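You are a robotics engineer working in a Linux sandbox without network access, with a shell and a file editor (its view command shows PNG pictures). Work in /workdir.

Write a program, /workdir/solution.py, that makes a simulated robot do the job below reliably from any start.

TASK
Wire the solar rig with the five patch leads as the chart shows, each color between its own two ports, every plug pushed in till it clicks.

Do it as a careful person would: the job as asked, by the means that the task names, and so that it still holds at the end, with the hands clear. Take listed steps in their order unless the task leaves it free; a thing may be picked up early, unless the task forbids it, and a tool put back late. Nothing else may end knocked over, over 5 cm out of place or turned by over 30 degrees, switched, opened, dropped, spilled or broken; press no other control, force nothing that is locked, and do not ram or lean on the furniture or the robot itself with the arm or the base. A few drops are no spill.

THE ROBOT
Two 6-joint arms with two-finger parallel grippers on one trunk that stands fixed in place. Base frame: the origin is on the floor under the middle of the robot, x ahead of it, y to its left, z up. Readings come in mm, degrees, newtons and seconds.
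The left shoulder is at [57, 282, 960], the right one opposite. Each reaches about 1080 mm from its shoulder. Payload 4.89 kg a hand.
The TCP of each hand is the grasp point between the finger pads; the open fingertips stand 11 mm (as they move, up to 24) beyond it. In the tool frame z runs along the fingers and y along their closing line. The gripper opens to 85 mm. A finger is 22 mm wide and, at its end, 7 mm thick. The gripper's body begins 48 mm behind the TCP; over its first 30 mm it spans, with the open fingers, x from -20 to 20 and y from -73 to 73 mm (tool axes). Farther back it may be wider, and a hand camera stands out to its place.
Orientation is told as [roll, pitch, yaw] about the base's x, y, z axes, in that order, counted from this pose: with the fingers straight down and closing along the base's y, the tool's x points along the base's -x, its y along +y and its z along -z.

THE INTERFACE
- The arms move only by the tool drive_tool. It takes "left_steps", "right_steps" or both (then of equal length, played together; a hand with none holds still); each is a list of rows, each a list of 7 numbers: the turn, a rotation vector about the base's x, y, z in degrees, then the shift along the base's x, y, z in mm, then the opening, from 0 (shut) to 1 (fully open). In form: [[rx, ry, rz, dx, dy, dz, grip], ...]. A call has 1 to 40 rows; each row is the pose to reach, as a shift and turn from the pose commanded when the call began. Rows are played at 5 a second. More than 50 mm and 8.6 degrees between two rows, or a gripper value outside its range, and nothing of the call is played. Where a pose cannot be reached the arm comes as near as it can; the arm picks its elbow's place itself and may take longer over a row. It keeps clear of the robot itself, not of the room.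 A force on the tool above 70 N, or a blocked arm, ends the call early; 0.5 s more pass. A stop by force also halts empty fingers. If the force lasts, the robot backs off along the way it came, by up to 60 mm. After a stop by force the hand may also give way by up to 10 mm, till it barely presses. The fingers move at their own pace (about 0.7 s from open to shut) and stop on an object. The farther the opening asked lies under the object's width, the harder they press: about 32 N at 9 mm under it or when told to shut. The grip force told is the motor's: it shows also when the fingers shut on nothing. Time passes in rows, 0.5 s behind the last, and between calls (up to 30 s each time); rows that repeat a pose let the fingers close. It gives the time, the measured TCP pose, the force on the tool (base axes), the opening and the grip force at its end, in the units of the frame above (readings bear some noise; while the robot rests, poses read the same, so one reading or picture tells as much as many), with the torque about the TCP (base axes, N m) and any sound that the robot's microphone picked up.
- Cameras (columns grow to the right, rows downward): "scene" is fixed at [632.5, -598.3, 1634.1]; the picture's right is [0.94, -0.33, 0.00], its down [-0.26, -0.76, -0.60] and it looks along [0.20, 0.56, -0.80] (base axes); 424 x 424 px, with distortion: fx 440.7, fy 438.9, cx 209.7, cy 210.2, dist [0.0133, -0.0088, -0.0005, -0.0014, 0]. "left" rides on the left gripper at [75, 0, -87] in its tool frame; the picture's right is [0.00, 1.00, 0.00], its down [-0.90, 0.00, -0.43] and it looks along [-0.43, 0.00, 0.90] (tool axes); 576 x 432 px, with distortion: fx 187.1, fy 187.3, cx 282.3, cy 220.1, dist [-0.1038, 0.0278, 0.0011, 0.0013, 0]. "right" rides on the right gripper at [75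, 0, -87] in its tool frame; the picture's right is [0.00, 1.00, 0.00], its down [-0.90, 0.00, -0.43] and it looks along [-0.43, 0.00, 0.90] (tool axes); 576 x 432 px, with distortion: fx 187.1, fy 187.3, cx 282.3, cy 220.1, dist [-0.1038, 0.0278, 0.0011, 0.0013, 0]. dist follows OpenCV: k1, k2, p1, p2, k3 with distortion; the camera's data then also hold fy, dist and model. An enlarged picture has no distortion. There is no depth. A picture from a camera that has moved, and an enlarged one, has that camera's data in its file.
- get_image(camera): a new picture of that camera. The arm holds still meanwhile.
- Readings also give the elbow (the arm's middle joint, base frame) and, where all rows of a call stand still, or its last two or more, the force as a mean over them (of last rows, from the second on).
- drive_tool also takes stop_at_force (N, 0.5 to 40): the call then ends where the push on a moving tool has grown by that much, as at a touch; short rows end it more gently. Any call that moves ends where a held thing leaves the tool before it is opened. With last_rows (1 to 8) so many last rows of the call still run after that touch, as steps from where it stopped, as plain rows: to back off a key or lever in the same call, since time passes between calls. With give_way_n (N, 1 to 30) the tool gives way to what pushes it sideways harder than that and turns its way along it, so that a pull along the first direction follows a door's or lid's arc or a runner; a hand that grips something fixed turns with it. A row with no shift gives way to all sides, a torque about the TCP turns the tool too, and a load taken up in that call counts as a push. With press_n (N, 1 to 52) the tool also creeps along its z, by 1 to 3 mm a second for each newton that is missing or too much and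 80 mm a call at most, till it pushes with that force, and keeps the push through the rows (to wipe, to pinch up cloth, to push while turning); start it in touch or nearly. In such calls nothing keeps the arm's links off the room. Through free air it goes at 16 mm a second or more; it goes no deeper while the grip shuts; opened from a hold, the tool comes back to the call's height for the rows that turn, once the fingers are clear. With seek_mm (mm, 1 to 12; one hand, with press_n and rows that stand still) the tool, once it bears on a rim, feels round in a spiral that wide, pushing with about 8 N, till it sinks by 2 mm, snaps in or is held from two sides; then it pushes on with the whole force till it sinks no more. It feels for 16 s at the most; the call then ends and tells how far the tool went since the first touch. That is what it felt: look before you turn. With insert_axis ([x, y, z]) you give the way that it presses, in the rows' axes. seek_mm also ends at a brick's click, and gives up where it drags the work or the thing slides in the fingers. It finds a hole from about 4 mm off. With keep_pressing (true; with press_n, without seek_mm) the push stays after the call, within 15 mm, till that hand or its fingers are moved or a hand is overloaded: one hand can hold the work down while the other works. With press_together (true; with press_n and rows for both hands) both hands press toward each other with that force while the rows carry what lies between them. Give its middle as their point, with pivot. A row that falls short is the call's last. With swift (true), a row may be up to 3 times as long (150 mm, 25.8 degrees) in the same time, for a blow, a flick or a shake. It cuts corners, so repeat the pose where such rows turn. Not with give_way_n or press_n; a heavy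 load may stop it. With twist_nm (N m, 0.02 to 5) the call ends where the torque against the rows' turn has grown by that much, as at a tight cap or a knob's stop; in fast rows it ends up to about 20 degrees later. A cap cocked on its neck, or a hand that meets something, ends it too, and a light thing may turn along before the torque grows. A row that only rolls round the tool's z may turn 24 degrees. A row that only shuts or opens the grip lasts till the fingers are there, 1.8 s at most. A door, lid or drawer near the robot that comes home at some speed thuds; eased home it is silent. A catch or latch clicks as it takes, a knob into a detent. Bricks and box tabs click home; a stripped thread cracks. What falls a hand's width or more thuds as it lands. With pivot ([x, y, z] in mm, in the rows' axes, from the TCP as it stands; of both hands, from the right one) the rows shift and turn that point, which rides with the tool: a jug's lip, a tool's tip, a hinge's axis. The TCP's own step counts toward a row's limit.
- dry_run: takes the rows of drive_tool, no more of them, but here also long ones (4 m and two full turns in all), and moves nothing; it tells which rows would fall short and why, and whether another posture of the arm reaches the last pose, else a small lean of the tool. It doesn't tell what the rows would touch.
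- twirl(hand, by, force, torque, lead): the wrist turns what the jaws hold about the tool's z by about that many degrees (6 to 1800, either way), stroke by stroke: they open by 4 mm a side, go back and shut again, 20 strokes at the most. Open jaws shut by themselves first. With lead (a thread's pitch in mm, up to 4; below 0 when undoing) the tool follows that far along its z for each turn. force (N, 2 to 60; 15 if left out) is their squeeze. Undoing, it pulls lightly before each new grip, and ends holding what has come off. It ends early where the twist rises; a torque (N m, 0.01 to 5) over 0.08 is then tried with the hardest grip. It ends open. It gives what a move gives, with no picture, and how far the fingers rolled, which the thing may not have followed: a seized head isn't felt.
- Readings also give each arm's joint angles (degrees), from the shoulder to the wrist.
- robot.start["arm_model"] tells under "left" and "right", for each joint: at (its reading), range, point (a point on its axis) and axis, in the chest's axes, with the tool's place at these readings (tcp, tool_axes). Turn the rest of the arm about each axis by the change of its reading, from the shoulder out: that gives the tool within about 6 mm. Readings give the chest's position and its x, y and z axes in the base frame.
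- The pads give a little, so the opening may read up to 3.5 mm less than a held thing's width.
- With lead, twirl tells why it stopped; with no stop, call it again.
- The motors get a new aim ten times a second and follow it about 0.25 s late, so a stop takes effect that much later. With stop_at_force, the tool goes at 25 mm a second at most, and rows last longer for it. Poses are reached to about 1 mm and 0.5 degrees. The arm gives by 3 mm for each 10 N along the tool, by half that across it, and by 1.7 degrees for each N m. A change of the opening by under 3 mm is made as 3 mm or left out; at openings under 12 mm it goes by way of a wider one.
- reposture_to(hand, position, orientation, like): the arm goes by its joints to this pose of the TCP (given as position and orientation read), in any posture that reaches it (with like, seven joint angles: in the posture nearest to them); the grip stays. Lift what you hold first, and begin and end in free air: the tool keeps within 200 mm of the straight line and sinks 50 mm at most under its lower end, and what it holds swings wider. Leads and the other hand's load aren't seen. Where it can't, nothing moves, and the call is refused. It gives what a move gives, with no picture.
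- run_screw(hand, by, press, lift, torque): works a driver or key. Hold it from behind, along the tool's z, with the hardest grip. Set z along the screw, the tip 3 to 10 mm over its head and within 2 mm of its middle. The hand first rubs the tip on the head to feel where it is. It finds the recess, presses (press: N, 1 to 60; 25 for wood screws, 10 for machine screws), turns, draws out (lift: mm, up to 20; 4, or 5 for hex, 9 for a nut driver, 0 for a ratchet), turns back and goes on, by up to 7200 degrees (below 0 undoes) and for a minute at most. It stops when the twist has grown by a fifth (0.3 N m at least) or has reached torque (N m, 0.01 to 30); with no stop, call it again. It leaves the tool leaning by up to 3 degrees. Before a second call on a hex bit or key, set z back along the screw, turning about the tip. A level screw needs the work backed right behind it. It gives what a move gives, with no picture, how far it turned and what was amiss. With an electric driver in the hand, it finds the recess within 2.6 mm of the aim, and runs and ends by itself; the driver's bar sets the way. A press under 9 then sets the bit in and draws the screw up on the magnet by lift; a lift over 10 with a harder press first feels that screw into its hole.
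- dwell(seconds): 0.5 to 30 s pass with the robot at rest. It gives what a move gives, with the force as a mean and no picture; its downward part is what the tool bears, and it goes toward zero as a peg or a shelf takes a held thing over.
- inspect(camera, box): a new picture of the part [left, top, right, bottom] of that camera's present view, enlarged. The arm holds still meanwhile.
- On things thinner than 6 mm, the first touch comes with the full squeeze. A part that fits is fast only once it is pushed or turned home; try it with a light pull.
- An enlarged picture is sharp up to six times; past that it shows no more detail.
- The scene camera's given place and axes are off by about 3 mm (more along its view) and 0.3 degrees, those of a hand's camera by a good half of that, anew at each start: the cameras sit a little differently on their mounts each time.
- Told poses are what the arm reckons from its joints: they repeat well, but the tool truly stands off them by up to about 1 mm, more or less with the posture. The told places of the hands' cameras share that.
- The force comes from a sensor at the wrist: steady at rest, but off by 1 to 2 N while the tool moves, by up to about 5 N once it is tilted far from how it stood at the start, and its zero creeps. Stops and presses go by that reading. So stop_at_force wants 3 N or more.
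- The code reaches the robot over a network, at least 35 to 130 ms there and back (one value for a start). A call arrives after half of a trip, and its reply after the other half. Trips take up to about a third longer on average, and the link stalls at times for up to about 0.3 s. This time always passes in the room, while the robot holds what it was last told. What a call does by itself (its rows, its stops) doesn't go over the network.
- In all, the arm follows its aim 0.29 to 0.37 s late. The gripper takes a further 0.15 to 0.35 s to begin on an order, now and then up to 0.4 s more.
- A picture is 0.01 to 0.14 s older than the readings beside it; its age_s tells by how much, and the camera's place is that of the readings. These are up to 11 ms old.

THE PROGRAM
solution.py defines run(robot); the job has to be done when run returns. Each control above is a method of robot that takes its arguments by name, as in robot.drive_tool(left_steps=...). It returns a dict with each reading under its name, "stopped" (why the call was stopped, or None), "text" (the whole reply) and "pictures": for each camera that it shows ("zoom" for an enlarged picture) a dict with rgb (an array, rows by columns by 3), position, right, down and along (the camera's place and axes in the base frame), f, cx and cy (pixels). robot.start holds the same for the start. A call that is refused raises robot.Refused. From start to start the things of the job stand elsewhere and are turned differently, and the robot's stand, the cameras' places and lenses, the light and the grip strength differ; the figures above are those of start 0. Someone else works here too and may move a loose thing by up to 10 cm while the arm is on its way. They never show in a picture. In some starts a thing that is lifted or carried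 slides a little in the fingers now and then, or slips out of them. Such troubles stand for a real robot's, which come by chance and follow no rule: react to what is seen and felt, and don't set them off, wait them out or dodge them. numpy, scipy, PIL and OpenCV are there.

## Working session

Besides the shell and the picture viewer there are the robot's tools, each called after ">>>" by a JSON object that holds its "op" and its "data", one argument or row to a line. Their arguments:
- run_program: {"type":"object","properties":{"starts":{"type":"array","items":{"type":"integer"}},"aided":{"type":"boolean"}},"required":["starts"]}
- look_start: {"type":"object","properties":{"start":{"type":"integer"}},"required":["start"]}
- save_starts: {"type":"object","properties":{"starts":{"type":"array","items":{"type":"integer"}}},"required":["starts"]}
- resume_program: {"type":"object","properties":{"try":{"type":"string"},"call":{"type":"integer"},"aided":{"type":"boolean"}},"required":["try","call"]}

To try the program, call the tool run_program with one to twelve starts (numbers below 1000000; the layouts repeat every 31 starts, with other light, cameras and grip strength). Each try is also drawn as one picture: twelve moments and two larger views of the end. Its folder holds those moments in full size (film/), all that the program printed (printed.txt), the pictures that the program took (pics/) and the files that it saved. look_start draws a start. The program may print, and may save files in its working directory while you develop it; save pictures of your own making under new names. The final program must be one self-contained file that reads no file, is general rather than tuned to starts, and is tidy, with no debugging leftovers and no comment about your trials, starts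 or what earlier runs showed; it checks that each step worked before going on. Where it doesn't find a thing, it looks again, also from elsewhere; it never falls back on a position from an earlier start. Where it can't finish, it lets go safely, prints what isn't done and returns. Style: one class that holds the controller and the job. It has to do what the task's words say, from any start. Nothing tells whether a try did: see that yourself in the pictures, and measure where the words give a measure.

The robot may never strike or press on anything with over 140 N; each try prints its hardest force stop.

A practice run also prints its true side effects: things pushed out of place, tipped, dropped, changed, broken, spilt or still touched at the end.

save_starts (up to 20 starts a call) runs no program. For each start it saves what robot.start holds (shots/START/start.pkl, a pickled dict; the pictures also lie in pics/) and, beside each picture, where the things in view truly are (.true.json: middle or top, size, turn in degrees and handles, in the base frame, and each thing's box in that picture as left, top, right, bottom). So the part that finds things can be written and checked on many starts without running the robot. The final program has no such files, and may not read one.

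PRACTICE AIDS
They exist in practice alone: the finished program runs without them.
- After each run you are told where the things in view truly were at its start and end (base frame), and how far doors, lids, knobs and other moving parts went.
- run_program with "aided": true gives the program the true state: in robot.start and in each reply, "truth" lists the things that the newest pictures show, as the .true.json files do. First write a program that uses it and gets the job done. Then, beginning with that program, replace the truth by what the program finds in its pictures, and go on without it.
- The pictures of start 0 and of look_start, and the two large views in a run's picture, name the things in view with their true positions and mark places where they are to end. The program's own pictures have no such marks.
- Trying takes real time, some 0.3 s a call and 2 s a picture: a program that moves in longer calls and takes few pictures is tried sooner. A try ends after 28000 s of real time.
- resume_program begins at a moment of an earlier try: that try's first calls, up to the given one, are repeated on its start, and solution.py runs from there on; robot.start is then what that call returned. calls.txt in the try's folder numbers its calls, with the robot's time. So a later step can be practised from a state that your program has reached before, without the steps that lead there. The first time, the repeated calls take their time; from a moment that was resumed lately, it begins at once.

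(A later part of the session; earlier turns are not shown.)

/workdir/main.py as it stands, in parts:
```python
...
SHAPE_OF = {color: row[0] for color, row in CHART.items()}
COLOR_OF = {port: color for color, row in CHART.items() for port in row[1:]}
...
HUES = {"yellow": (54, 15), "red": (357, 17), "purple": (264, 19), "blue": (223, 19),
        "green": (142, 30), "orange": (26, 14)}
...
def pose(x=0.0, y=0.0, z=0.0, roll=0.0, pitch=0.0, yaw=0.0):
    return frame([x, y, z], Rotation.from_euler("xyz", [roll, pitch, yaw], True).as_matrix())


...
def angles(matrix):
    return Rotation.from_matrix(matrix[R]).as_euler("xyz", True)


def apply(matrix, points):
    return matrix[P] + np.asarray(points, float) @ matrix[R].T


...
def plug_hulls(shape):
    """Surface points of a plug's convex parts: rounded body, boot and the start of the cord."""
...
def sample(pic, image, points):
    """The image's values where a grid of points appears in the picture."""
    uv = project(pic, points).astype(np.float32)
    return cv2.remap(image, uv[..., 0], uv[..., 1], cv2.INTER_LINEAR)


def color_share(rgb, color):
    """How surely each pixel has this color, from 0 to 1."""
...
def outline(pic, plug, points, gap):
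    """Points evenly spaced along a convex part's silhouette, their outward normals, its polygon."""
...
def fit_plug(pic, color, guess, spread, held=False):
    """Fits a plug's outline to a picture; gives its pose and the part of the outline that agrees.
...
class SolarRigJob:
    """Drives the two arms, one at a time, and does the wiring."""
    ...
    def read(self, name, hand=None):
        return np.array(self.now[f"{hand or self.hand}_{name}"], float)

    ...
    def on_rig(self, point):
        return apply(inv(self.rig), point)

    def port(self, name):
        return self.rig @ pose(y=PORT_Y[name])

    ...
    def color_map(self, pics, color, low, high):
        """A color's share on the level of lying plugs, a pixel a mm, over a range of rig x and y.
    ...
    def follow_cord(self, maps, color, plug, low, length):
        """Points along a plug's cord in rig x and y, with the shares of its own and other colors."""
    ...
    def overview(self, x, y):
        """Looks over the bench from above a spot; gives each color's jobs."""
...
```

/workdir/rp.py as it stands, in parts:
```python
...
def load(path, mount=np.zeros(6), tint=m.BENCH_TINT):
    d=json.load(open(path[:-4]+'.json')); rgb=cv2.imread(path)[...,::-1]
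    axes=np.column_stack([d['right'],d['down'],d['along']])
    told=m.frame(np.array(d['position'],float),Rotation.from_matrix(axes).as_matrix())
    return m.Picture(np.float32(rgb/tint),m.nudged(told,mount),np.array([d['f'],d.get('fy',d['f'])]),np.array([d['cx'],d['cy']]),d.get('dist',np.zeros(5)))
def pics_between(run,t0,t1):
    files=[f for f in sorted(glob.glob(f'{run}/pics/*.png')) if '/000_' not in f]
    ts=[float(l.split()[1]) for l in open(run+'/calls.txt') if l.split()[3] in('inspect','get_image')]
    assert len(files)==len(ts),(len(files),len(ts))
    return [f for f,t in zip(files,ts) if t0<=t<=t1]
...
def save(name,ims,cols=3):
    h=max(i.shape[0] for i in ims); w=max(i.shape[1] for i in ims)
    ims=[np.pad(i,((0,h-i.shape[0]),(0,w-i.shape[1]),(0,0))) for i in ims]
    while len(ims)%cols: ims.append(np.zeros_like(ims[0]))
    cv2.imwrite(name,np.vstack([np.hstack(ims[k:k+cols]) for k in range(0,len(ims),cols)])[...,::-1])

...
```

```bash
cd /workdir && python3 -c "
import rp,cv2,numpy as np
run='runs/015_start23'
fs=rp.pics_between(run,68,125)
print(fs)
ims=[cv2.imread(f)[...,::-1].copy() for f in fs[:12]]
ims=[cv2.resize(i,(576,432)) for i in ims]
for i,im in enumerate(ims): cv2.putText(im,fs[i].split('/')[-1][:3],(5,20),0,0.7,(255,255,255),2)
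rp.save('v/s23.png',ims,3)
"; awk '$2>=398 && $2<=445' runs/015_start22/calls.txt | cut -c1-200
```

```text
['runs/015_start23/pics/077_zoom.png', 'runs/015_start23/pics/083_zoom.png', 'runs/015_start23/pics/086_zoom.png', 'runs/015_start23/pics/092_zoom.png', 'runs/015_start23/pics/093_zoom.png', 'runs/015_start23/pics/098_zoom.png', 'runs/015_start23/pics/104_zoom.png', 'runs/015_start23/pics/106_zoom.png', 'runs/015_start23/pics/111_zoom.png']
276 398.6 s drive_tool
277 401.9 s drive_tool
278 401.9 s inspect
279 402.0 s inspect
280 403.8 s dry_run
281 403.8 s dry_run
282 403.9 s dry_run
283 403.9 s dry_run
284 403.9 s dry_run
285 407.0 s drive_tool
286 407.0 s inspect
287 408.4 s drive_tool
288 409.5 s drive_tool
289 412.6 s drive_tool
290 413.6 s drive_tool
291 413.6 s inspect
292 415.4 s drive_tool
293 415.4 s inspect
294 418.4 s drive_tool
295 422.9 s drive_tool
296 425.2 s drive_tool
297 428.5 s drive_tool
298 430.2 s drive_tool
299 431.7 s drive_tool
300 432.8 s drive_tool
301 434.6 s drive_tool
302 434.6 s inspect
303 434.7 s inspect
304 436.8 s dry_run
305 440.9 s drive_tool
306 440.9 s dry_run
307 444.0 s drive_tool
308 444.1 s inspect
```

View /workdir/v/s23.png

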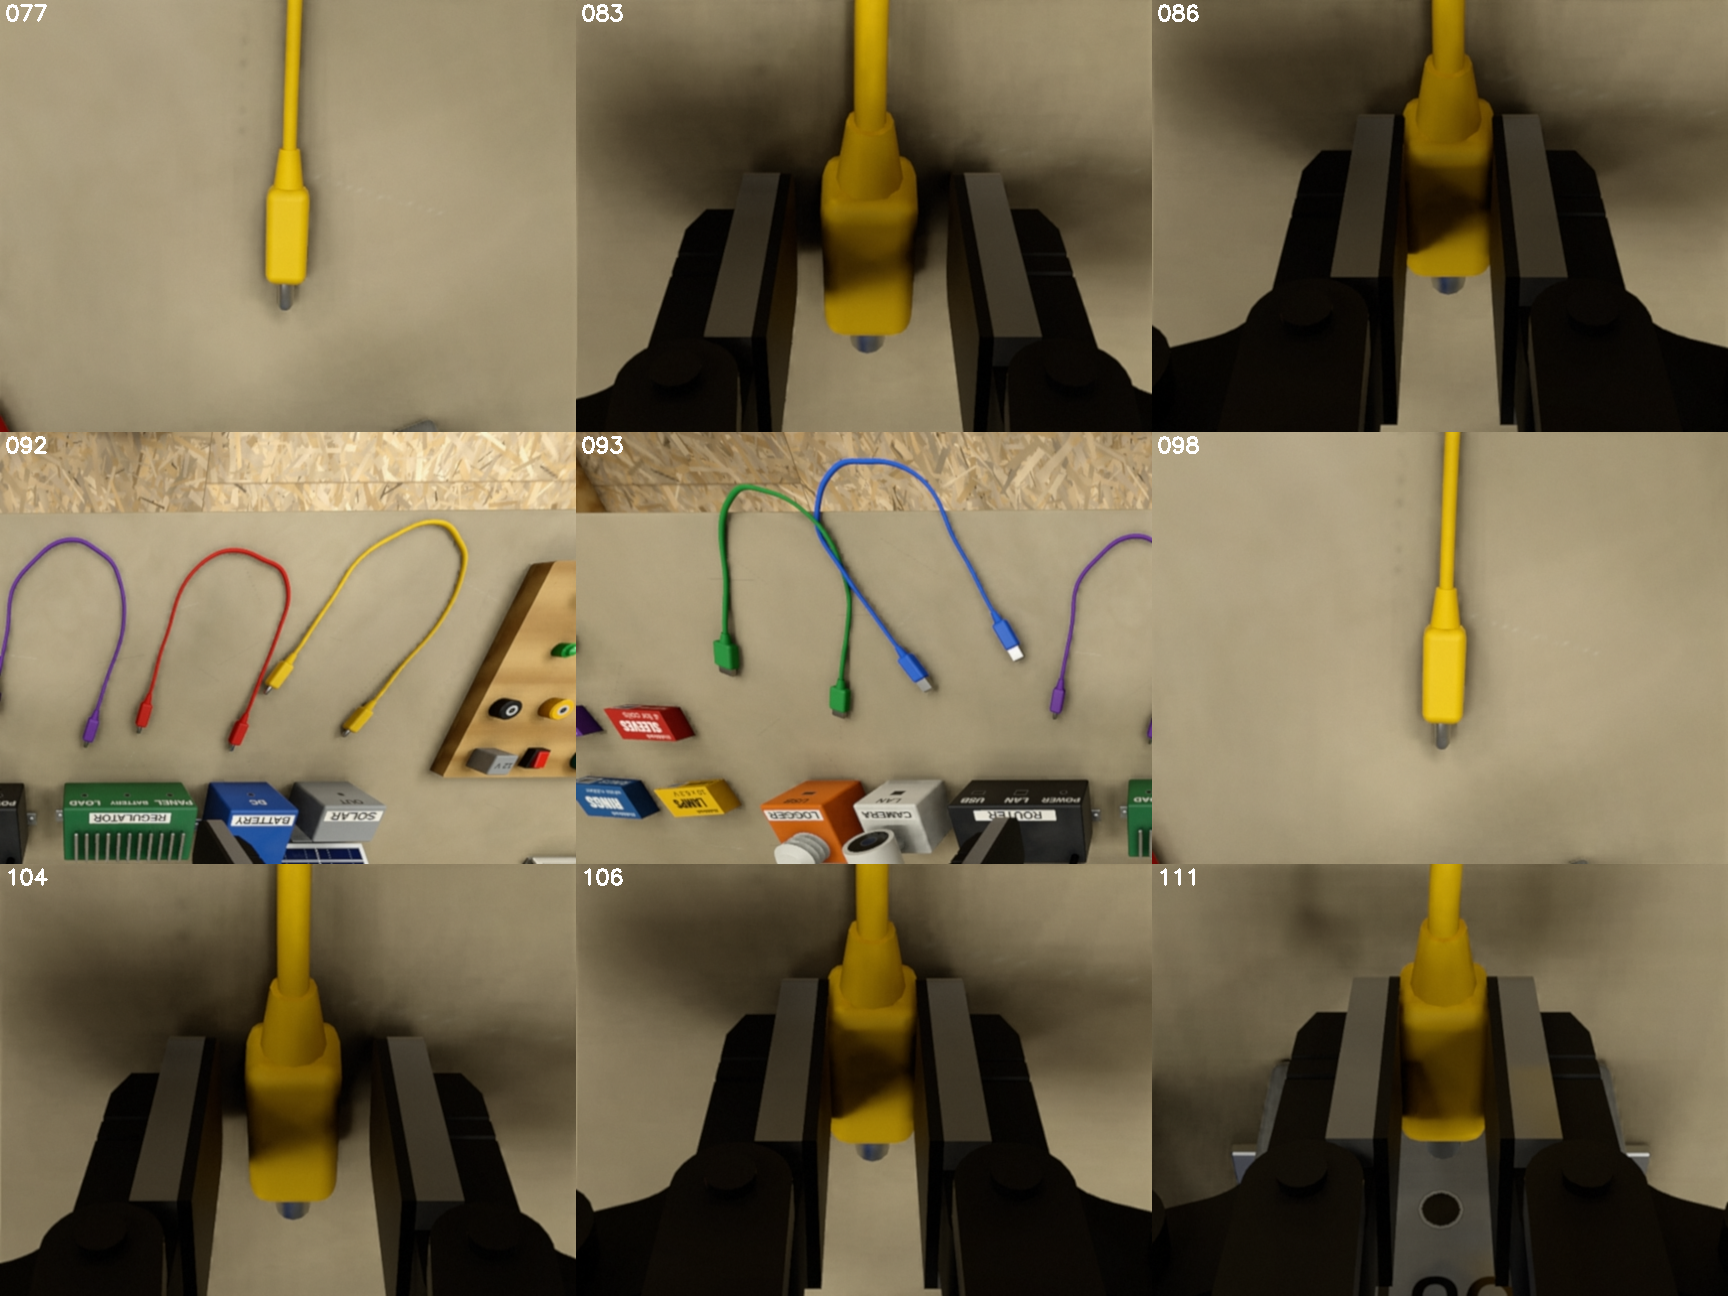

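```bash
cd /workdir && grep "^state" runs/015_start23/log.txt | cut -c1-20,330-; python3 -c "
import rp,cv2,numpy as np,main as m
run='runs/015_start23'
l=[x for x in open(run+'/log.txt') if x.startswith('state left')][-1]
rig,mount,tint=eval(l[len('state left'):]); print(tint)
ims=[]
for n in ('083','086','106'):
    pic=rp.load(f'{run}/pics/{n}_zoom.png',np.array(mount),np.array(tint))
    s=m.color_share(pic.rgb,'yellow')
    rgb=cv2.GaussianBlur(pic.rgb,(0,0),0.65); hi,lo=rgb.max(-1),rgb.min(-1)
    sat=(hi-lo)/(hi+12)
    ims+= [np.clip(pic.rgb,0,255).astype(np.uint8), np.repeat(np.uint8(s*255)[...,None],3,2), cv2.applyColorMap(np.uint8(np.clip(sat,0,1)*255),cv2.COLORMAP_JET)[...,::-1]]
rp.save('v/s23b.png',ims,3)
"
```

```text
state left ([[0.979546365], [1.0, 0.9165096378423947, 0.7238675267420327])
state right ([[0.97915162], [1.0, 0.9374027594862719, 0.752022364631463])
[1.0, 0.9165096378423947, 0.7238675267420327]
```

View /workdir/v/s23b.png

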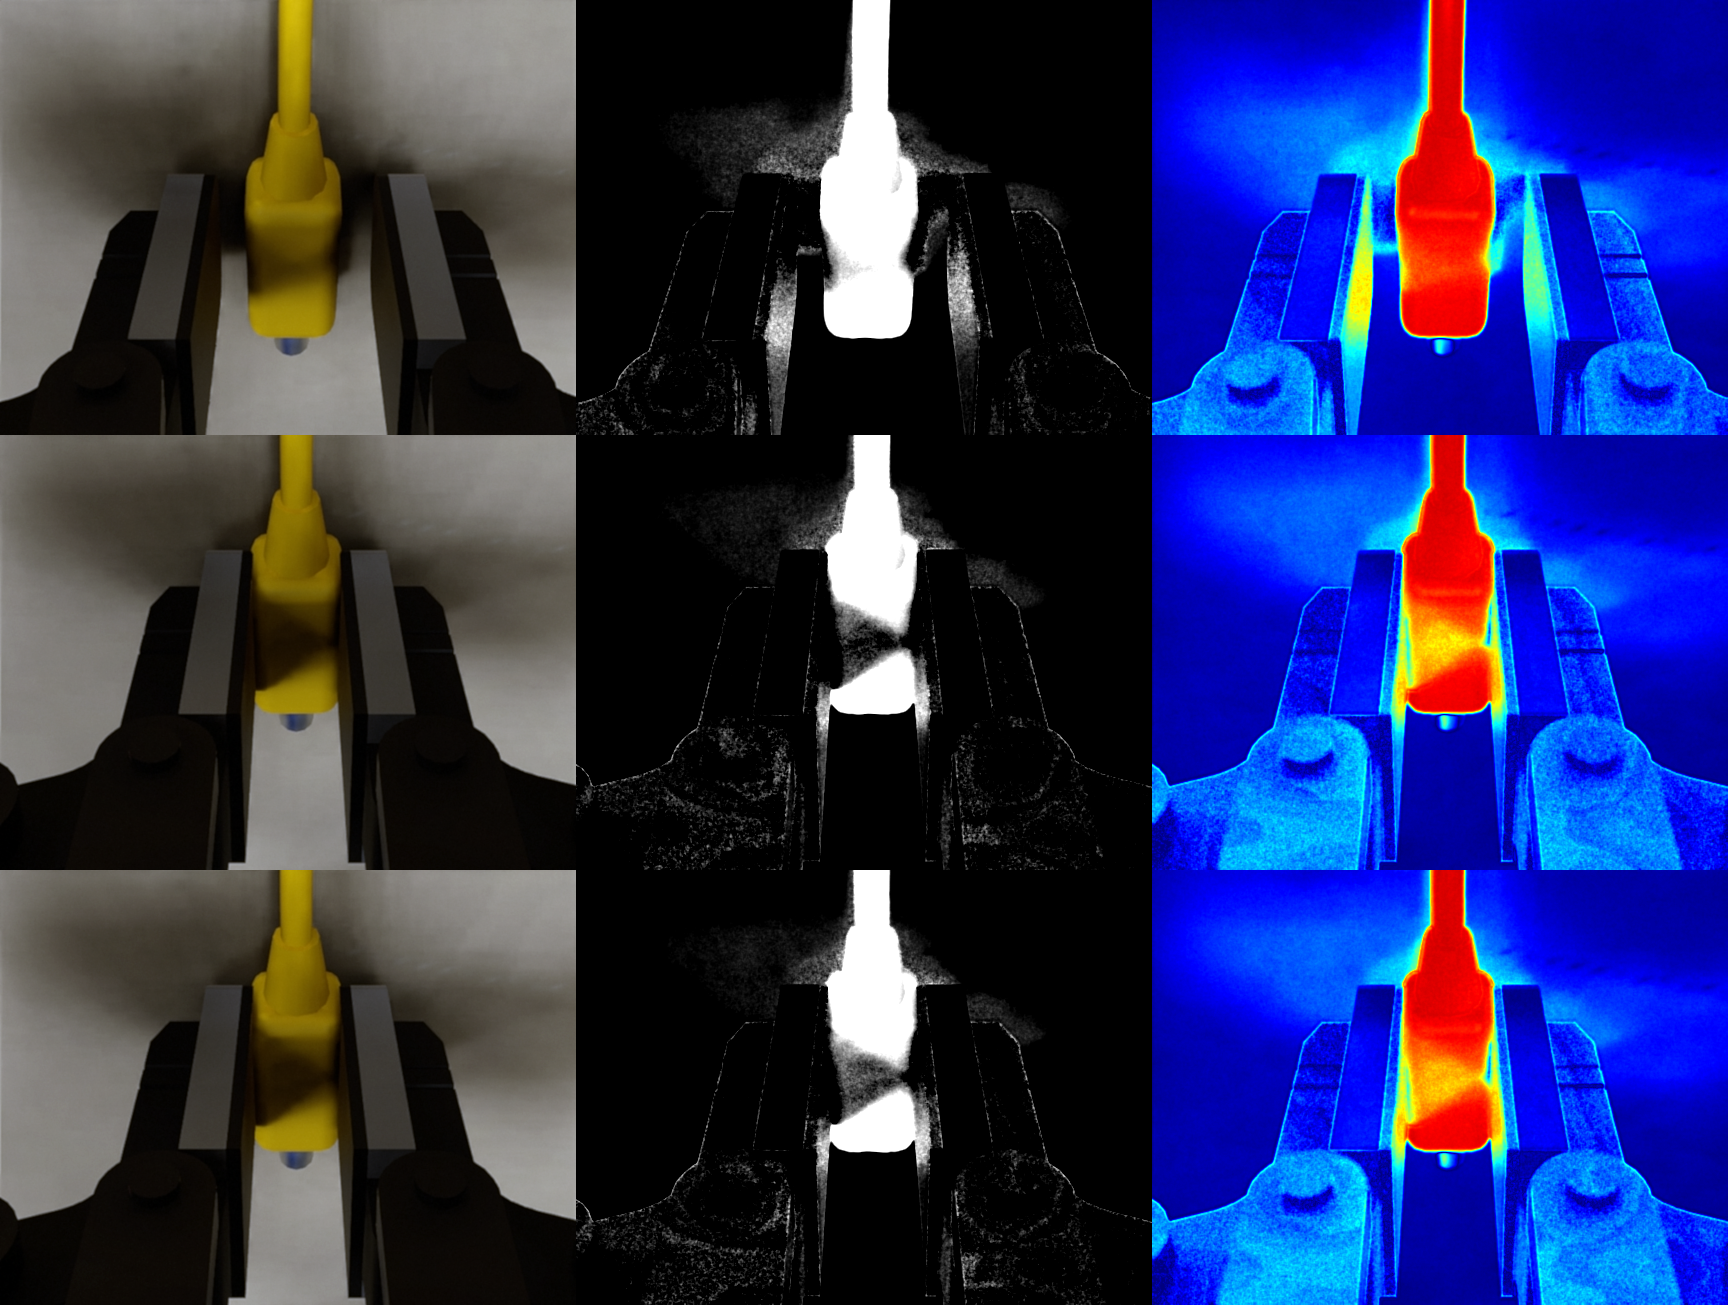

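```bash
cd /workdir && sed -i "s#    L=open(run+'/log.txt').read().splitlines()#    if not glob.glob(run+'/log.txt'): return []\n    L=open(run+'/log.txt').read().splitlines()#" reg.py && python3 reg.py; cat > t10.py <<'EOF'
import os; os.environ['OMP_NUM_THREADS']='1'; os.environ['OPENBLAS_NUM_THREADS']='1'
import pickle,numpy as np,cv2,reg,main as m
from multiprocessing import Pool
cv2.setNumThreads(1)
C=pickle.load(open('v/cases.pkl','rb'))
def f(c):
    pic=reg.pic_of(c); plug,ag=m.fit_plug(pic,c['color'],c['guess'],c['spread'],c['kind']=='held')
    mask=np.zeros(pic.rgb.shape[:2],np.uint8)
    for h in m.plug_hulls(m.SHAPE_OF[c['color']]): cv2.fillConvexPoly(mask,np.int32(m.outline(pic,plug,h,5)[2]),1)
    k=max(int(pic.f[0]/np.linalg.norm(plug[m.P]-pic.pose[m.P])),3)
    inner=cv2.erode(mask,np.ones((k,k)))-cv2.erode(mask,np.ones((3*k,3*k)))
    outer=cv2.dilate(mask,np.ones((3*k,3*k)))-cv2.dilate(mask,np.ones((k,k)))
    rgb=cv2.GaussianBlur(pic.rgb,(0,0),.65); hue=cv2.cvtColor(rgb/255,cv2.COLOR_RGB2HSV)[...,0]; hi,lo=rgb.max(-1),rgb.min(-1); sat=(hi-lo)/(hi+12)
    off=(hue-m.HUES[c['color']][0]+180)%360-180
    o=(outer>0)&(abs(off)<30)
    return ag,np.percentile(sat[inner>0],[5,25,50]),np.percentile(off[inner>0],[5,50,95]),np.percentile(np.where(o,sat,0)[outer>0],[50,75,90])
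if __name__=='__main__':
    R=Pool().map(f,C,8)
    np.set_printoptions(precision=2,suppress=True,linewidth=170)
    for col in m.CHART:
        for kind in('low','held','check'):
            r=[x for x,c in zip(R,C) if c['color']==col and c['kind']==kind]
            print(col,kind,len(r),'ag',np.percentile([x[0] for x in r],[0,5,50]),'sat in(5,25,50) p5',np.percentile([x[1] for x in r],5,0),'med',np.median([x[1] for x in r],0),'hue',np.percentile([x[2][0] for x in r],5).round(),np.median([x[2][1] for x in r]).round(),np.percentile([x[2][2] for x in r],95).round(),'out p95',np.percentile([x[3] for x in r],95,0))
EOF
time python3 t10.py
```

```text
607
yellow low 31 ag [0.48 0.55 0.73] sat in(5,25,50) p5 [0.66 0.83 0.87] med [0.75 0.85 0.88] hue -21.0 -6.0 -1.0 out p95 [0.23 0.37 0.46]
yellow held 61 ag [0.37 0.44 0.8 ] sat in(5,25,50) p5 [0.38 0.65 0.85] med [0.48 0.74 0.88] hue -32.0 -6.0 -1.0 out p95 [0.3  0.42 0.62]
yellow check 30 ag [0.91 0.93 1.  ] sat in(5,25,50) p5 [0.49 0.72 0.81] med [0.55 0.76 0.84] hue -10.0 -4.0 0.0 out p95 [0.14 0.2  0.69]
red low 31 ag [0.94 0.98 1.  ] sat in(5,25,50) p5 [0.61 0.79 0.83] med [0.73 0.81 0.85] hue 2.0 4.0 6.0 out p95 [0.   0.16 0.36]
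red held 61 ag [0.8  0.83 0.9 ] sat in(5,25,50) p5 [0.27 0.57 0.82] med [0.44 0.69 0.84] hue -0.0 4.0 7.0 out p95 [0.09 0.32 0.52]
red check 30 ag [1. 1. 1.] sat in(5,25,50) p5 [0.53 0.7  0.78] med [0.61 0.77 0.83] hue -13.0 5.0 11.0 out p95 [0.   0.02 0.22]
purple low 30 ag [0.9  0.97 1.  ] sat in(5,25,50) p5 [0.49 0.7  0.73] med [0.63 0.71 0.74] hue -11.0 -2.0 1.0 out p95 [0. 0. 0.]
purple held 60 ag [0.75 0.78 0.86] sat in(5,25,50) p5 [0.18 0.49 0.7 ] med [0.28 0.6  0.72] hue -20.0 -3.0 3.0 out p95 [0.   0.07 0.36]
purple check 30 ag [0.88 0.89 0.95] sat in(5,25,50) p5 [0.27 0.54 0.65] med [0.44 0.62 0.68] hue -12.0 -3.0 15.0 out p95 [0.   0.1  0.56]
blue low 31 ag [0.1  0.72 1.  ] sat in(5,25,50) p5 [0.67 0.8  0.85] med [0.78 0.84 0.86] hue -43.0 2.0 12.0 out p95 [0.   0.1  0.54]
blue held 62 ag [0.69 0.73 0.92] sat in(5,25,50) p5 [0.4  0.69 0.82] med [0.56 0.78 0.85] hue -80.0 2.0 16.0 out p95 [0.01 0.16 0.55]
blue check 30 ag [0.72 0.82 0.87] sat in(5,25,50) p5 [0.42 0.64 0.79] med [0.58 0.76 0.83] hue -3.0 1.0 6.0 out p95 [0.08 0.2  0.69]
green low 30 ag [0.97 0.97 1.  ] sat in(5,25,50) p5 [0.55 0.68 0.73] med [0.62 0.71 0.75] hue -22.0 -9.0 1.0 out p95 [0. 0. 0.]
green held 60 ag [0.85 0.86 0.94] sat in(5,25,50) p5 [0.18 0.46 0.7 ] med [0.31 0.61 0.73] hue -25.0 -9.0 1.0 out p95 [0.   0.   0.36]
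green check 30 ag [0.77 0.77 0.84] sat in(5,25,50) p5 [0.32 0.54 0.63] med [0.38 0.59 0.68] hue -70.0 -9.0 0.0 out p95 [0.  0.  0.4]
real	0m32.834s
user	1m3.221s
sys	0m0.429s
```

```bash
cd /workdir && cat > t11.py <<'EOF'
import os; os.environ['OMP_NUM_THREADS']='1'; os.environ['OPENBLAS_NUM_THREADS']='1'
import pickle,numpy as np,cv2,reg,main as m
from numpy.linalg import inv
from multiprocessing import Pool
cv2.setNumThreads(1)
C=[c for c in pickle.load(open('v/cases.pkl','rb')) if c['color']=='yellow']
def make(mid,half,s0,ds):
    def share(rgb,color):
        rgb = cv2.GaussianBlur(rgb, (0, 0), 0.65)
        hue = cv2.cvtColor(rgb / 255, cv2.COLOR_RGB2HSV)[..., 0]
        off = abs((hue - mid + 180) % 360 - 180)
        high, low = rgb.max(-1), rgb.min(-1)
        saturation = (high - low) / (high + 12)
        return np.clip((saturation - s0) / ds, 0, 1) * np.clip((1.3 - off / half) / 0.6, 0, 1)
    return share
def f(a):
    c,par=a
    m.color_share=make(*par)
    pic=reg.pic_of(c); plug,ag=m.fit_plug(pic,c['color'],c['guess'],c['spread'],c['kind']=='held')
    d=inv(c['guess'])@plug
    return [ag,*d[m.P],m.angles(d)[1]]
if __name__=='__main__':
    np.set_printoptions(precision=2,suppress=True,linewidth=170)
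    for par in [(54,15,.2,.25),(50,15,.35,.25),(50,15,.45,.25),(48,17,.5,.25),(50,15,.55,.25)]:
        R=np.array(Pool().map(f,[(c,par) for c in C],8))
        print(par)
        for kind in('low','held','check'):
            r=R[[c['kind']==kind for c in C]]
            print('  ',kind,'ag',np.percentile(r[:,0],[0,5,25,50]),'mean',r[:,1:].mean(0),'sd',r[:,1:].std(0))
EOF
time python3 t11.py
```

```text
(54, 15, 0.2, 0.25)
   low ag [0.48 0.55 0.65 0.73] mean [-0.13  0.07  0.74  0.22] sd [0.68 0.49 0.61 0.32]
   held ag [0.37 0.44 0.67 0.8 ] mean [ 0.59  0.31  0.21 -0.68] sd [0.65 0.42 0.62 0.47]
   check ag [0.91 0.93 0.97 1.  ] mean [ 0.46 -0.06 -0.01  0.1 ] sd [0.21 0.25 0.01 0.39]
(50, 15, 0.35, 0.25)
   low ag [0.68 0.74 0.86 0.95] mean [-0.15  0.07  0.73  0.23] sd [0.71 0.48 0.62 0.32]
   held ag [0.55 0.7  0.81 0.86] mean [ 0.68  0.31  0.12 -0.7 ] sd [0.77 0.42 0.67 0.6 ]
   check ag [0.99 1.   1.   1.  ] mean [ 0.49 -0.06 -0.02  0.51] sd [0.21 0.25 0.01 0.31]
(50, 15, 0.45, 0.25)
   low ag [0.72 0.82 0.88 0.97] mean [-0.01  0.07  0.6   0.19] sd [0.7  0.48 0.62 0.34]
   held ag [0.62 0.77 0.82 0.86] mean [ 0.82  0.3  -0.   -0.72] sd [0.75 0.42 0.65 0.64]
   check ag [0.99 1.   1.   1.  ] mean [ 0.5  -0.06 -0.02  0.76] sd [0.21 0.25 0.01 0.25]
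(48, 17, 0.5, 0.25)
   low ag [0.79 0.85 0.93 0.98] mean [0.08 0.07 0.51 0.15] sd [0.7  0.48 0.61 0.34]
   held ag [0.67 0.78 0.83 0.87] mean [ 0.96  0.3  -0.13 -0.82] sd [0.76 0.42 0.65 0.65]
   check ag [0.99 0.99 1.   1.  ] mean [ 0.5  -0.06 -0.02  0.86] sd [0.21 0.25 0.01 0.23]
(50, 15, 0.55, 0.25)
   low ag [0.67 0.79 0.83 0.91] mean [0.2  0.07 0.4  0.1 ] sd [0.69 0.49 0.61 0.29]
   held ag [0.64 0.76 0.81 0.87] mean [ 1.08  0.3  -0.24 -0.87] sd [0.76 0.42 0.67 0.69]
   check ag [0.92 0.94 0.98 0.99] mean [ 0.52 -0.06 -0.02  0.94] sd [0.22 0.25 0.01 0.23]
real	0m25.373s
user	0m47.428s
sys	0m0.382s
```

```bash
cd /workdir && cat >> reg.py <<'EOF'

def overviews(run):
    """(files, hand, seated, next port) for the first overview before every job"""
    if not glob.glob(run+'/log.txt'): return []
    L=open(run+'/log.txt').read().splitlines()
    st={}
    for l in L:
        if l.startswith('state'):
            h=l.split()[1]; st[h]=[np.array(v) for v in eval(l[len('state '+h):])]
    if len(st)<2: return []
    files=[f for f in sorted(glob.glob(run+'/pics/*.png')) if '/000_' not in f]
    ts=[float(l.split()[1]) for l in open(run+'/calls.txt') if l.split()[3] in('inspect','get_image')]
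    two=[(t,f) for t,f in zip(ts,files) if 'zoom' in f and 340<json.load(open(f[:-4]+'.json'))['f']<410]
    out=[];seated=set();hand='right';port=None
    for l in L:
        w=l.split()
        if w[0]=='==':
            t=float(w[-1]); port=' '.join(w[1:-2])
            fs=[f for tt,f in two if tt<=t+.1][-2:]
            out.append(dict(run=run,files=fs,hand=hand,seated=set(seated),port=port,state=st[hand],t=t)); hand=w[-2]
        if w[0]=='press' and 'True' in l: seated.add(port)
    return out
def job_for(o,mod=m):
    j=mod.SolarRigJob.__new__(mod.SolarRigJob); j.hand=o['hand']; j.seated=set(o['seated']); j.rigs={j.hand:o['state'][0]}
    j.setbacks=dict.fromkeys(mod.PORT_Y,0)
    pics=[rp.load(f,o['state'][1],o['state'][2]) for f in o['files']]
    it=iter(pics); j.travel=lambda *a,**k:None; j.zoom=lambda *a:next(it)
    return j,pics
EOF
cat > t12.py <<'EOF'
import numpy as np,cv2,reg,rp,main as m,sys
m.dbg=lambda *a:None
np.set_printoptions(precision=2,suppress=True,linewidth=200)
O=reg.overviews(sys.argv[1])
ims=[]
for k in map(int,sys.argv[2].split(',')):
    o=O[k]; j,pics=reg.job_for(o)
    low,high=np.array([-340,-600]),np.array([50,600])
    maps={c:j.color_map(pics,c,low,high) for c in m.CHART}
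    jobs=sum(j.overview(0,0).values(),[])
    x,y=np.meshgrid(np.arange(low[0],high[0]),np.arange(low[1],high[1]))
    pts=m.apply(j.rig,np.stack([x,y,0*x-30],-1))
    im=np.maximum(*[m.sample(p,p.rgb,pts) for p in pics]); im=np.clip(im,0,255).astype(np.uint8)
    im=cv2.resize(im,None,fx=2,fy=2)
    print(k,'chosen',o['port'])
    for job in jobs:
        path,own,oth=j.follow_cord(maps,m.COLOR_OF[job.port],job.plug,low,120)
        print('  ',job.port.ljust(18),j.on_rig(job.plug[m.P])[:2],'other max',oth[:23].max().round(2),'sum',oth[:23].sum().round(2),'own min',own[:23].min().round(2),'lack',(1-own[:23]).sum().round(2))
        for p in path: cv2.circle(im,tuple(np.int32((p-low)*2+.5)),1,(255,255,255),-1)
    ims.append(im[200:-200].transpose(1,0,2)[::-1,::-1].copy())
rp.save('v/ov.png',ims,1)
EOF
python3 t12.py runs/014_start11 0,9
```

```text
Traceback (most recent call last):
  File "/workdir/t12.py", line 10, in <module>
    jobs=sum(j.overview(0,0).values(),[])
             ~~~~~~~~~~^^^^^
  File "/workdir/main.py", line 584, in overview
    pics = [self.zoom(apply(self.rig, [-150, 260 * side, -PORT_HEIGHT]), 2) for side in (1, -1)]
            ~~~~~~~~~^^^^^^^^^^^^^^^^^^^^^^^^^^^^^^^^^^^^^^^^^^^^^^^^^^^^^^
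  File "/workdir/reg.py", line 65, in <lambda>
    it=iter(pics); j.travel=lambda *a,**k:None; j.zoom=lambda *a:next(it)
                                                                 ~~~~^^^^
StopIteration
```

View /workdir/v/ov.png

```text
The path /workdir/v/ov.png does not exist. Please provide a valid path.
```

```bash
cd /workdir && python3 -c "
import glob,json,collections
print(collections.Counter(round(json.load(open(f))['f']) for f in glob.glob('runs/014_start11/pics/*_zoom.json')))"
```

```text
Counter({538: 14, 342: 12, 912: 10, 344: 9, 339: 8, 688: 7, 689: 5, 910: 5, 916: 4, 915: 4, 904: 3, 902: 2, 901: 2, 907: 2, 911: 2, 908: 2, 918: 2, 340: 1, 903: 1, 896: 1, 337: 1, 690: 1, 898: 1, 899: 1})
```

```bash
cd /workdir && sed -i "s/340<json/300<json/; s/\['f'\]>860/['f']>800/" reg.py && python3 reg.py && python3 t12.py runs/014_start11 0,9
```

```text
607
0 chosen SOLAR OUT
   SOLAR OUT          [-140.  285.] other max 0.0 sum 0.0 own min 1.0 lack 0.0
   REGULATOR PANEL    [-99. 178.] other max 0.0 sum 0.0 own min 1.0 lack 0.0
   BATTERY DC         [-112.  102.] other max 0.0 sum 0.0 own min 1.0 lack 0.01
   REGULATOR BATTERY  [-105.  -12.] other max 0.0 sum 0.0 own min 0.98 lack 0.02
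   REGULATOR LOAD     [-120.   41.] other max 1.0 sum 1.0 own min 0.06 lack 1.15
   ROUTER POWER       [-69. -57.] other max 1.0 sum 3.25 own min 0.01 lack 2.48
   ROUTER LAN         [ -63. -103.] other max 0.0 sum 0.0 own min 1.0 lack 0.0
   CAMERA LAN         [ -61. -217.] other max 0.0 sum 0.0 own min 1.0 lack 0.0
   ROUTER USB         [-123. -161.] other max 0.0 sum 0.0 own min 0.86 lack 0.42
   LOGGER USB         [-102. -273.] other max 0.0 sum 0.0 own min 0.95 lack 0.42
9 chosen ROUTER LAN
   ROUTER LAN         [-23. -62.] other max 0.01 sum 0.02 own min 0.0 lack 18.94
```

View /workdir/v/ov.png

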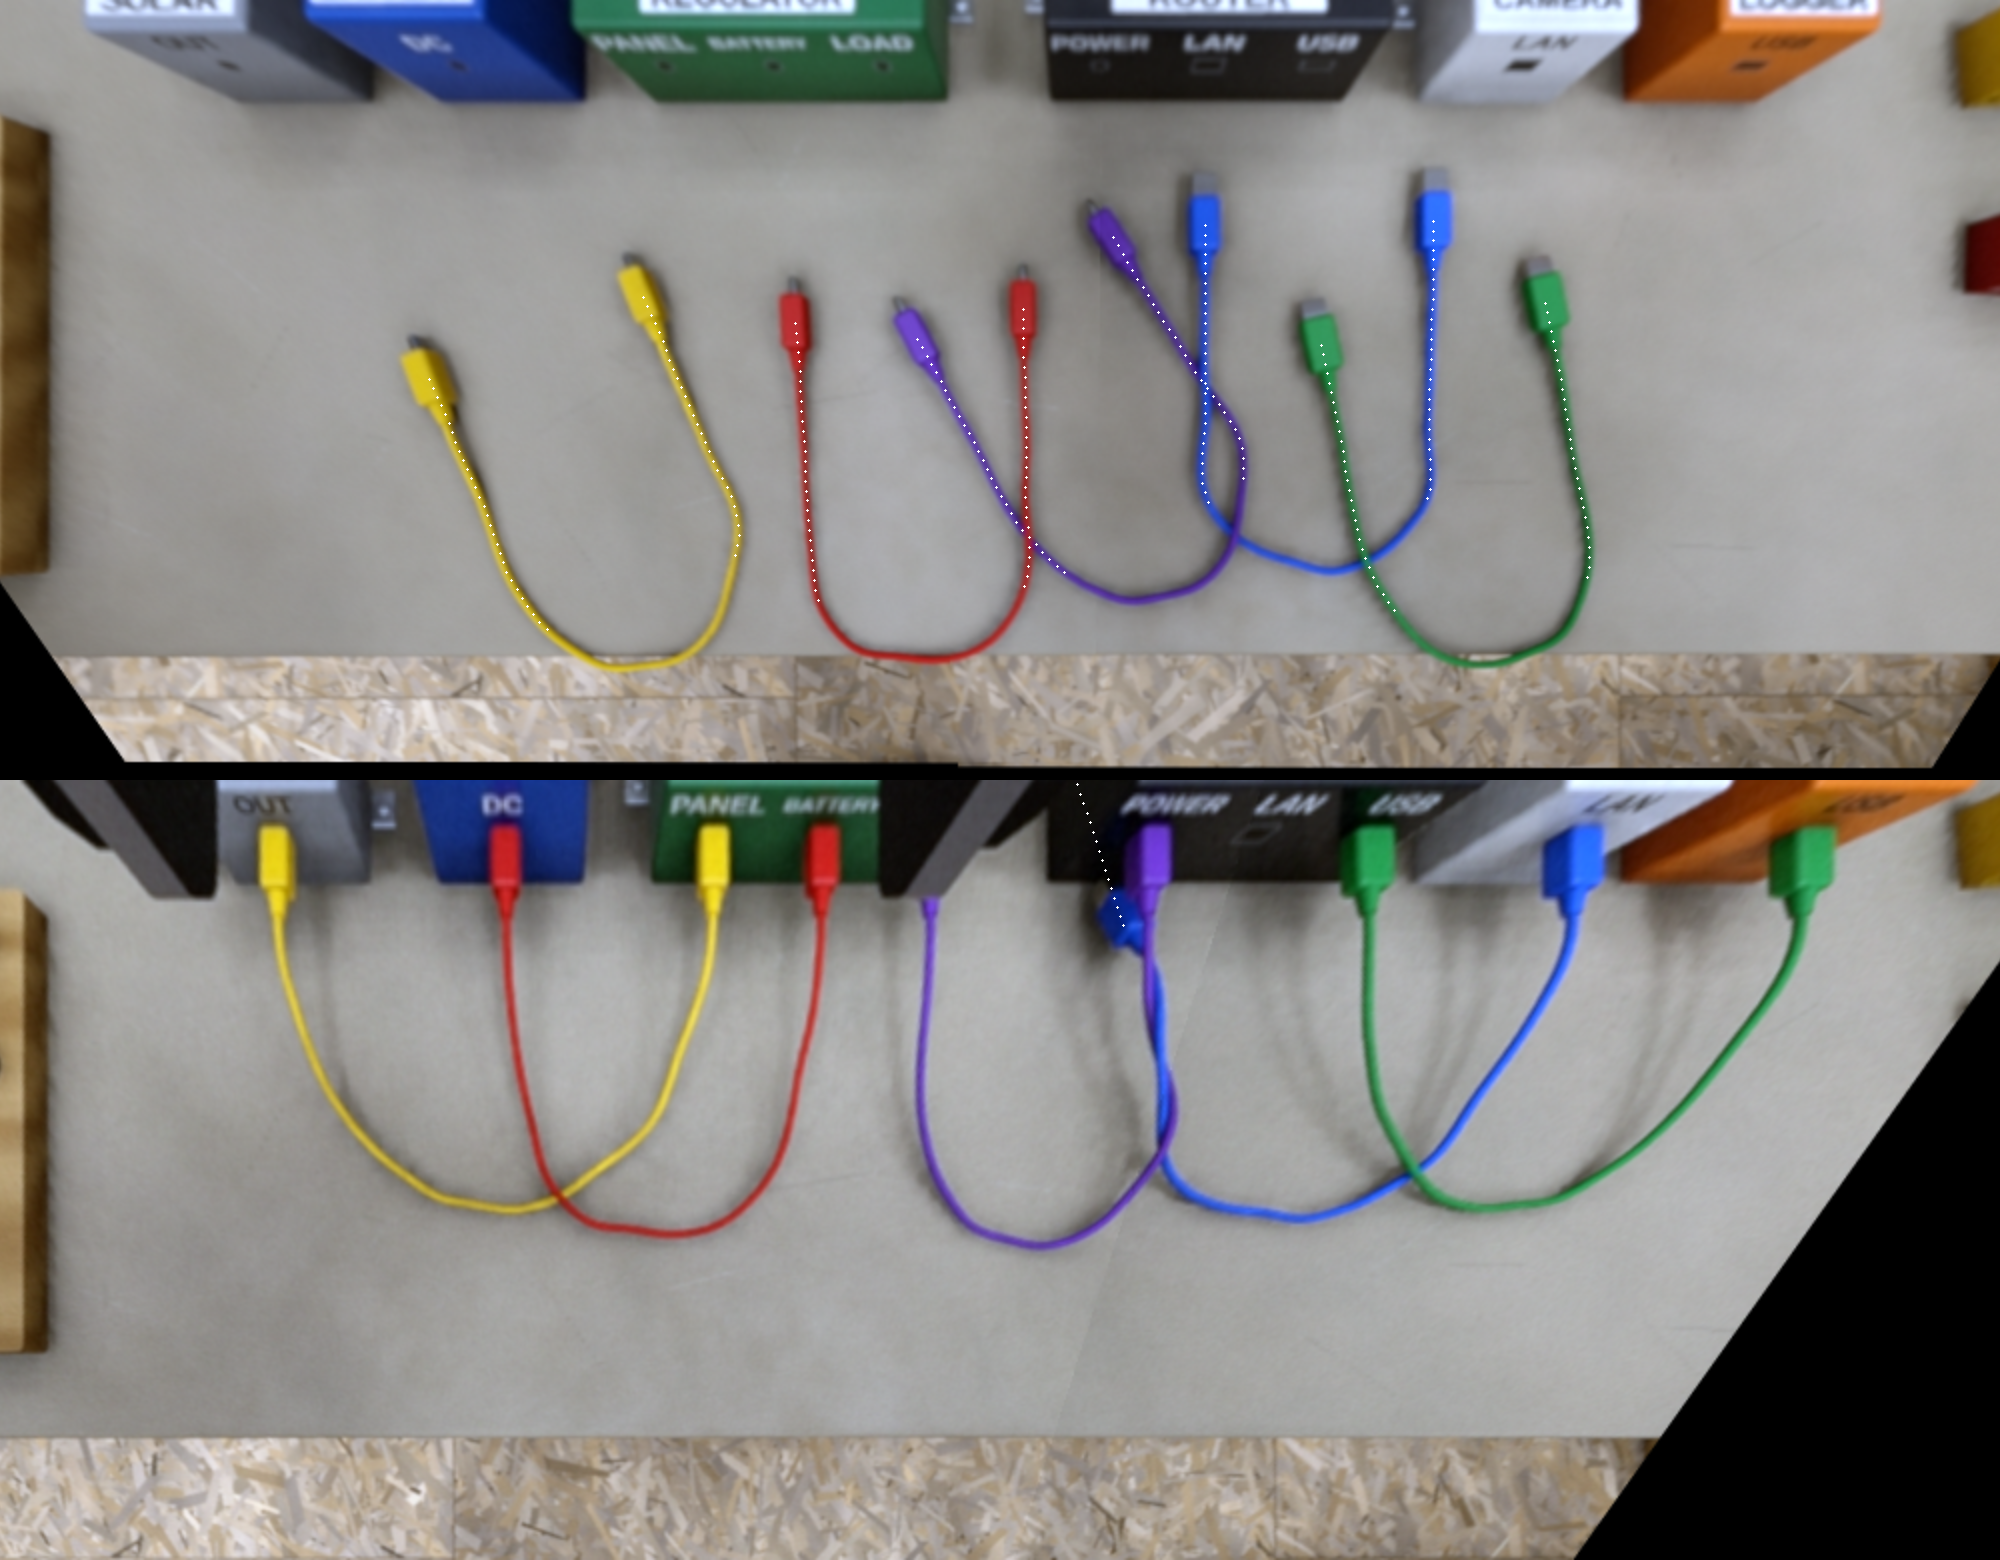

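```bash
cd /workdir && grep -v "spot\|^check\|^rig\|^state" runs/014_start15/log.txt | grep "==\|HITCH\|draw\|close\|touch" | cut -c1-150 | head -24; python3 -c "
import reg
for r in ('runs/014_start15','runs/014_start20'): print([(i,o['port']) for i,o in enumerate(reg.overviews(r))])"; python3 t12.py runs/014_start15 0,1,2
```

```text
== BATTERY DC left 65.0
close [780.5 248.2 746.9] [ 0.4 -0.4  2. ] 0.96
touch [ 0.3 -0.2 -1.6]
== REGULATOR LOAD left 101.4
close [813.5  86.9 745.6] [ 0.2 -0.9 11.6] 1.0
touch [ 0.8  0.2 -0.3]
== REGULATOR BATTERY left 136.8
close [785.2 134.9 746.5] [ 0.1 -1.4  2.1] 1.0
touch [ 0.1 -0.2 -0.9]
== REGULATOR PANEL left 172.2
close [771.7 355.9 745.7] [  0.3  -0.2 -10.9] 1.0
touch [ 0.8 -0.3 -0.7]
== SOLAR OUT left 224.0
close [789.1 436.2 745.7] [-0.4 -0.3 53.1] 1.0
touch [ 0.1  0.2 26.7]
HITCH 238.9 something is in the way of the fingers
== SOLAR OUT left 244.9
close [789.5 435.9 745.7] [-0.2 -0.1 53.1] 1.0
touch [-1.4  0.1 21.5]
HITCH 261.9 something is in the way of the fingers
draw 13 [-63.4 361.2] [-0.8 -0.6] 123.83
touch [-0.2 -0.1 -0.7]
== SOLAR OUT left 291.2
close [743.7 391.8 745.3] [ 0.2  0.  48.4] 1.0
[(0, 'BATTERY DC'), (1, 'REGULATOR LOAD'), (2, 'REGULATOR BATTERY'), (3, 'REGULATOR PANEL'), (4, 'SOLAR OUT'), (5, 'SOLAR OUT'), (6, 'SOLAR OUT'), (7, 'ROUTER POWER'), (8, 'ROUTER LAN'), (9, 'ROUTER USB'), (10, 'LOGGER USB'), (11, 'CAMERA LAN')]
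[(0, 'BATTERY DC'), (1, 'REGULATOR LOAD'), (2, 'REGULATOR BATTERY'), (3, 'REGULATOR PANEL'), (4, 'SOLAR OUT'), (5, 'SOLAR OUT'), (6, 'SOLAR OUT'), (7, 'ROUTER POWER'), (8, 'ROUTER LAN'), (9, 'ROUTER USB'), (10, 'LOGGER USB'), (11, 'CAMERA LAN')]
0 chosen BATTERY DC
   SOLAR OUT          [ -7. 434.] other max 0.0 sum 0.0 own min 1.0 lack 0.0
   REGULATOR PANEL    [-50. 328.] other max 0.0 sum 0.0 own min 1.0 lack 0.0
   BATTERY DC         [-62. 221.] other max 0.0 sum 0.0 own min 1.0 lack 0.0
   REGULATOR BATTERY  [-80. 110.] other max 0.0 sum 0.0 own min 1.0 lack 0.02
   REGULATOR LOAD     [-62.  57.] other max 0.0 sum 0.0 own min 0.98 lack 0.1
   ROUTER POWER       [-62. -57.] other max 0.0 sum 0.0 own min 0.99 lack 0.02
   ROUTER LAN         [-100. -108.] other max 0.0 sum 0.0 own min 1.0 lack 0.0
   CAMERA LAN         [ -88. -221.] other max 0.0 sum 0.0 own min 1.0 lack 0.0
   ROUTER USB         [ -89. -281.] other max 0.0 sum 0.0 own min 0.99 lack 0.05
   LOGGER USB         [ -73. -394.] other max 0.0 sum 0.0 own min 1.0 lack 0.02
1 chosen REGULATOR LOAD
   SOLAR OUT          [ -5. 435.] other max 0.0 sum 0.0 own min 1.0 lack 0.0
   REGULATOR PANEL    [-49. 329.] other max 0.0 sum 0.0 own min 1.0 lack 0.0
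   REGULATOR BATTERY  [-79. 108.] other max 0.0 sum 0.0 own min 1.0 lack 0.02
   REGULATOR LOAD     [-61.  56.] other max 0.0 sum 0.0 own min 0.99 lack 0.04
   ROUTER POWER       [-62. -60.] other max 0.0 sum 0.0 own min 0.98 lack 0.04
   ROUTER LAN         [-100. -111.] other max 0.0 sum 0.0 own min 1.0 lack 0.0
   CAMERA LAN         [ -88. -225.] other max 0.0 sum 0.0 own min 1.0 lack 0.0
   ROUTER USB         [ -89. -286.] other max 0.0 sum 0.0 own min 0.99 lack 0.06
   LOGGER USB         [ -73. -399.] other max 0.0 sum 0.0 own min 1.0 lack 0.02
2 chosen REGULATOR BATTERY
   SOLAR OUT          [ -6. 435.] other max 0.0 sum 0.0 own min 1.0 lack 0.0
   REGULATOR PANEL    [-50. 329.] other max 0.0 sum 0.0 own min 1.0 lack 0.0
   REGULATOR BATTERY  [-80. 108.] other max 0.0 sum 0.0 own min 1.0 lack 0.02
   ROUTER POWER       [-60. -58.] other max 0.0 sum 0.0 own min 0.99 lack 0.02
   ROUTER LAN         [ -99. -110.] other max 0.0 sum 0.0 own min 1.0 lack 0.0
   CAMERA LAN         [ -87. -223.] other max 0.0 sum 0.0 own min 1.0 lack 0.0
   ROUTER USB         [ -88. -283.] other max 0.0 sum 0.0 own min 0.99 lack 0.03
   LOGGER USB         [ -72. -396.] other max 0.0 sum 0.0 own min 1.0 lack 0.0
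```

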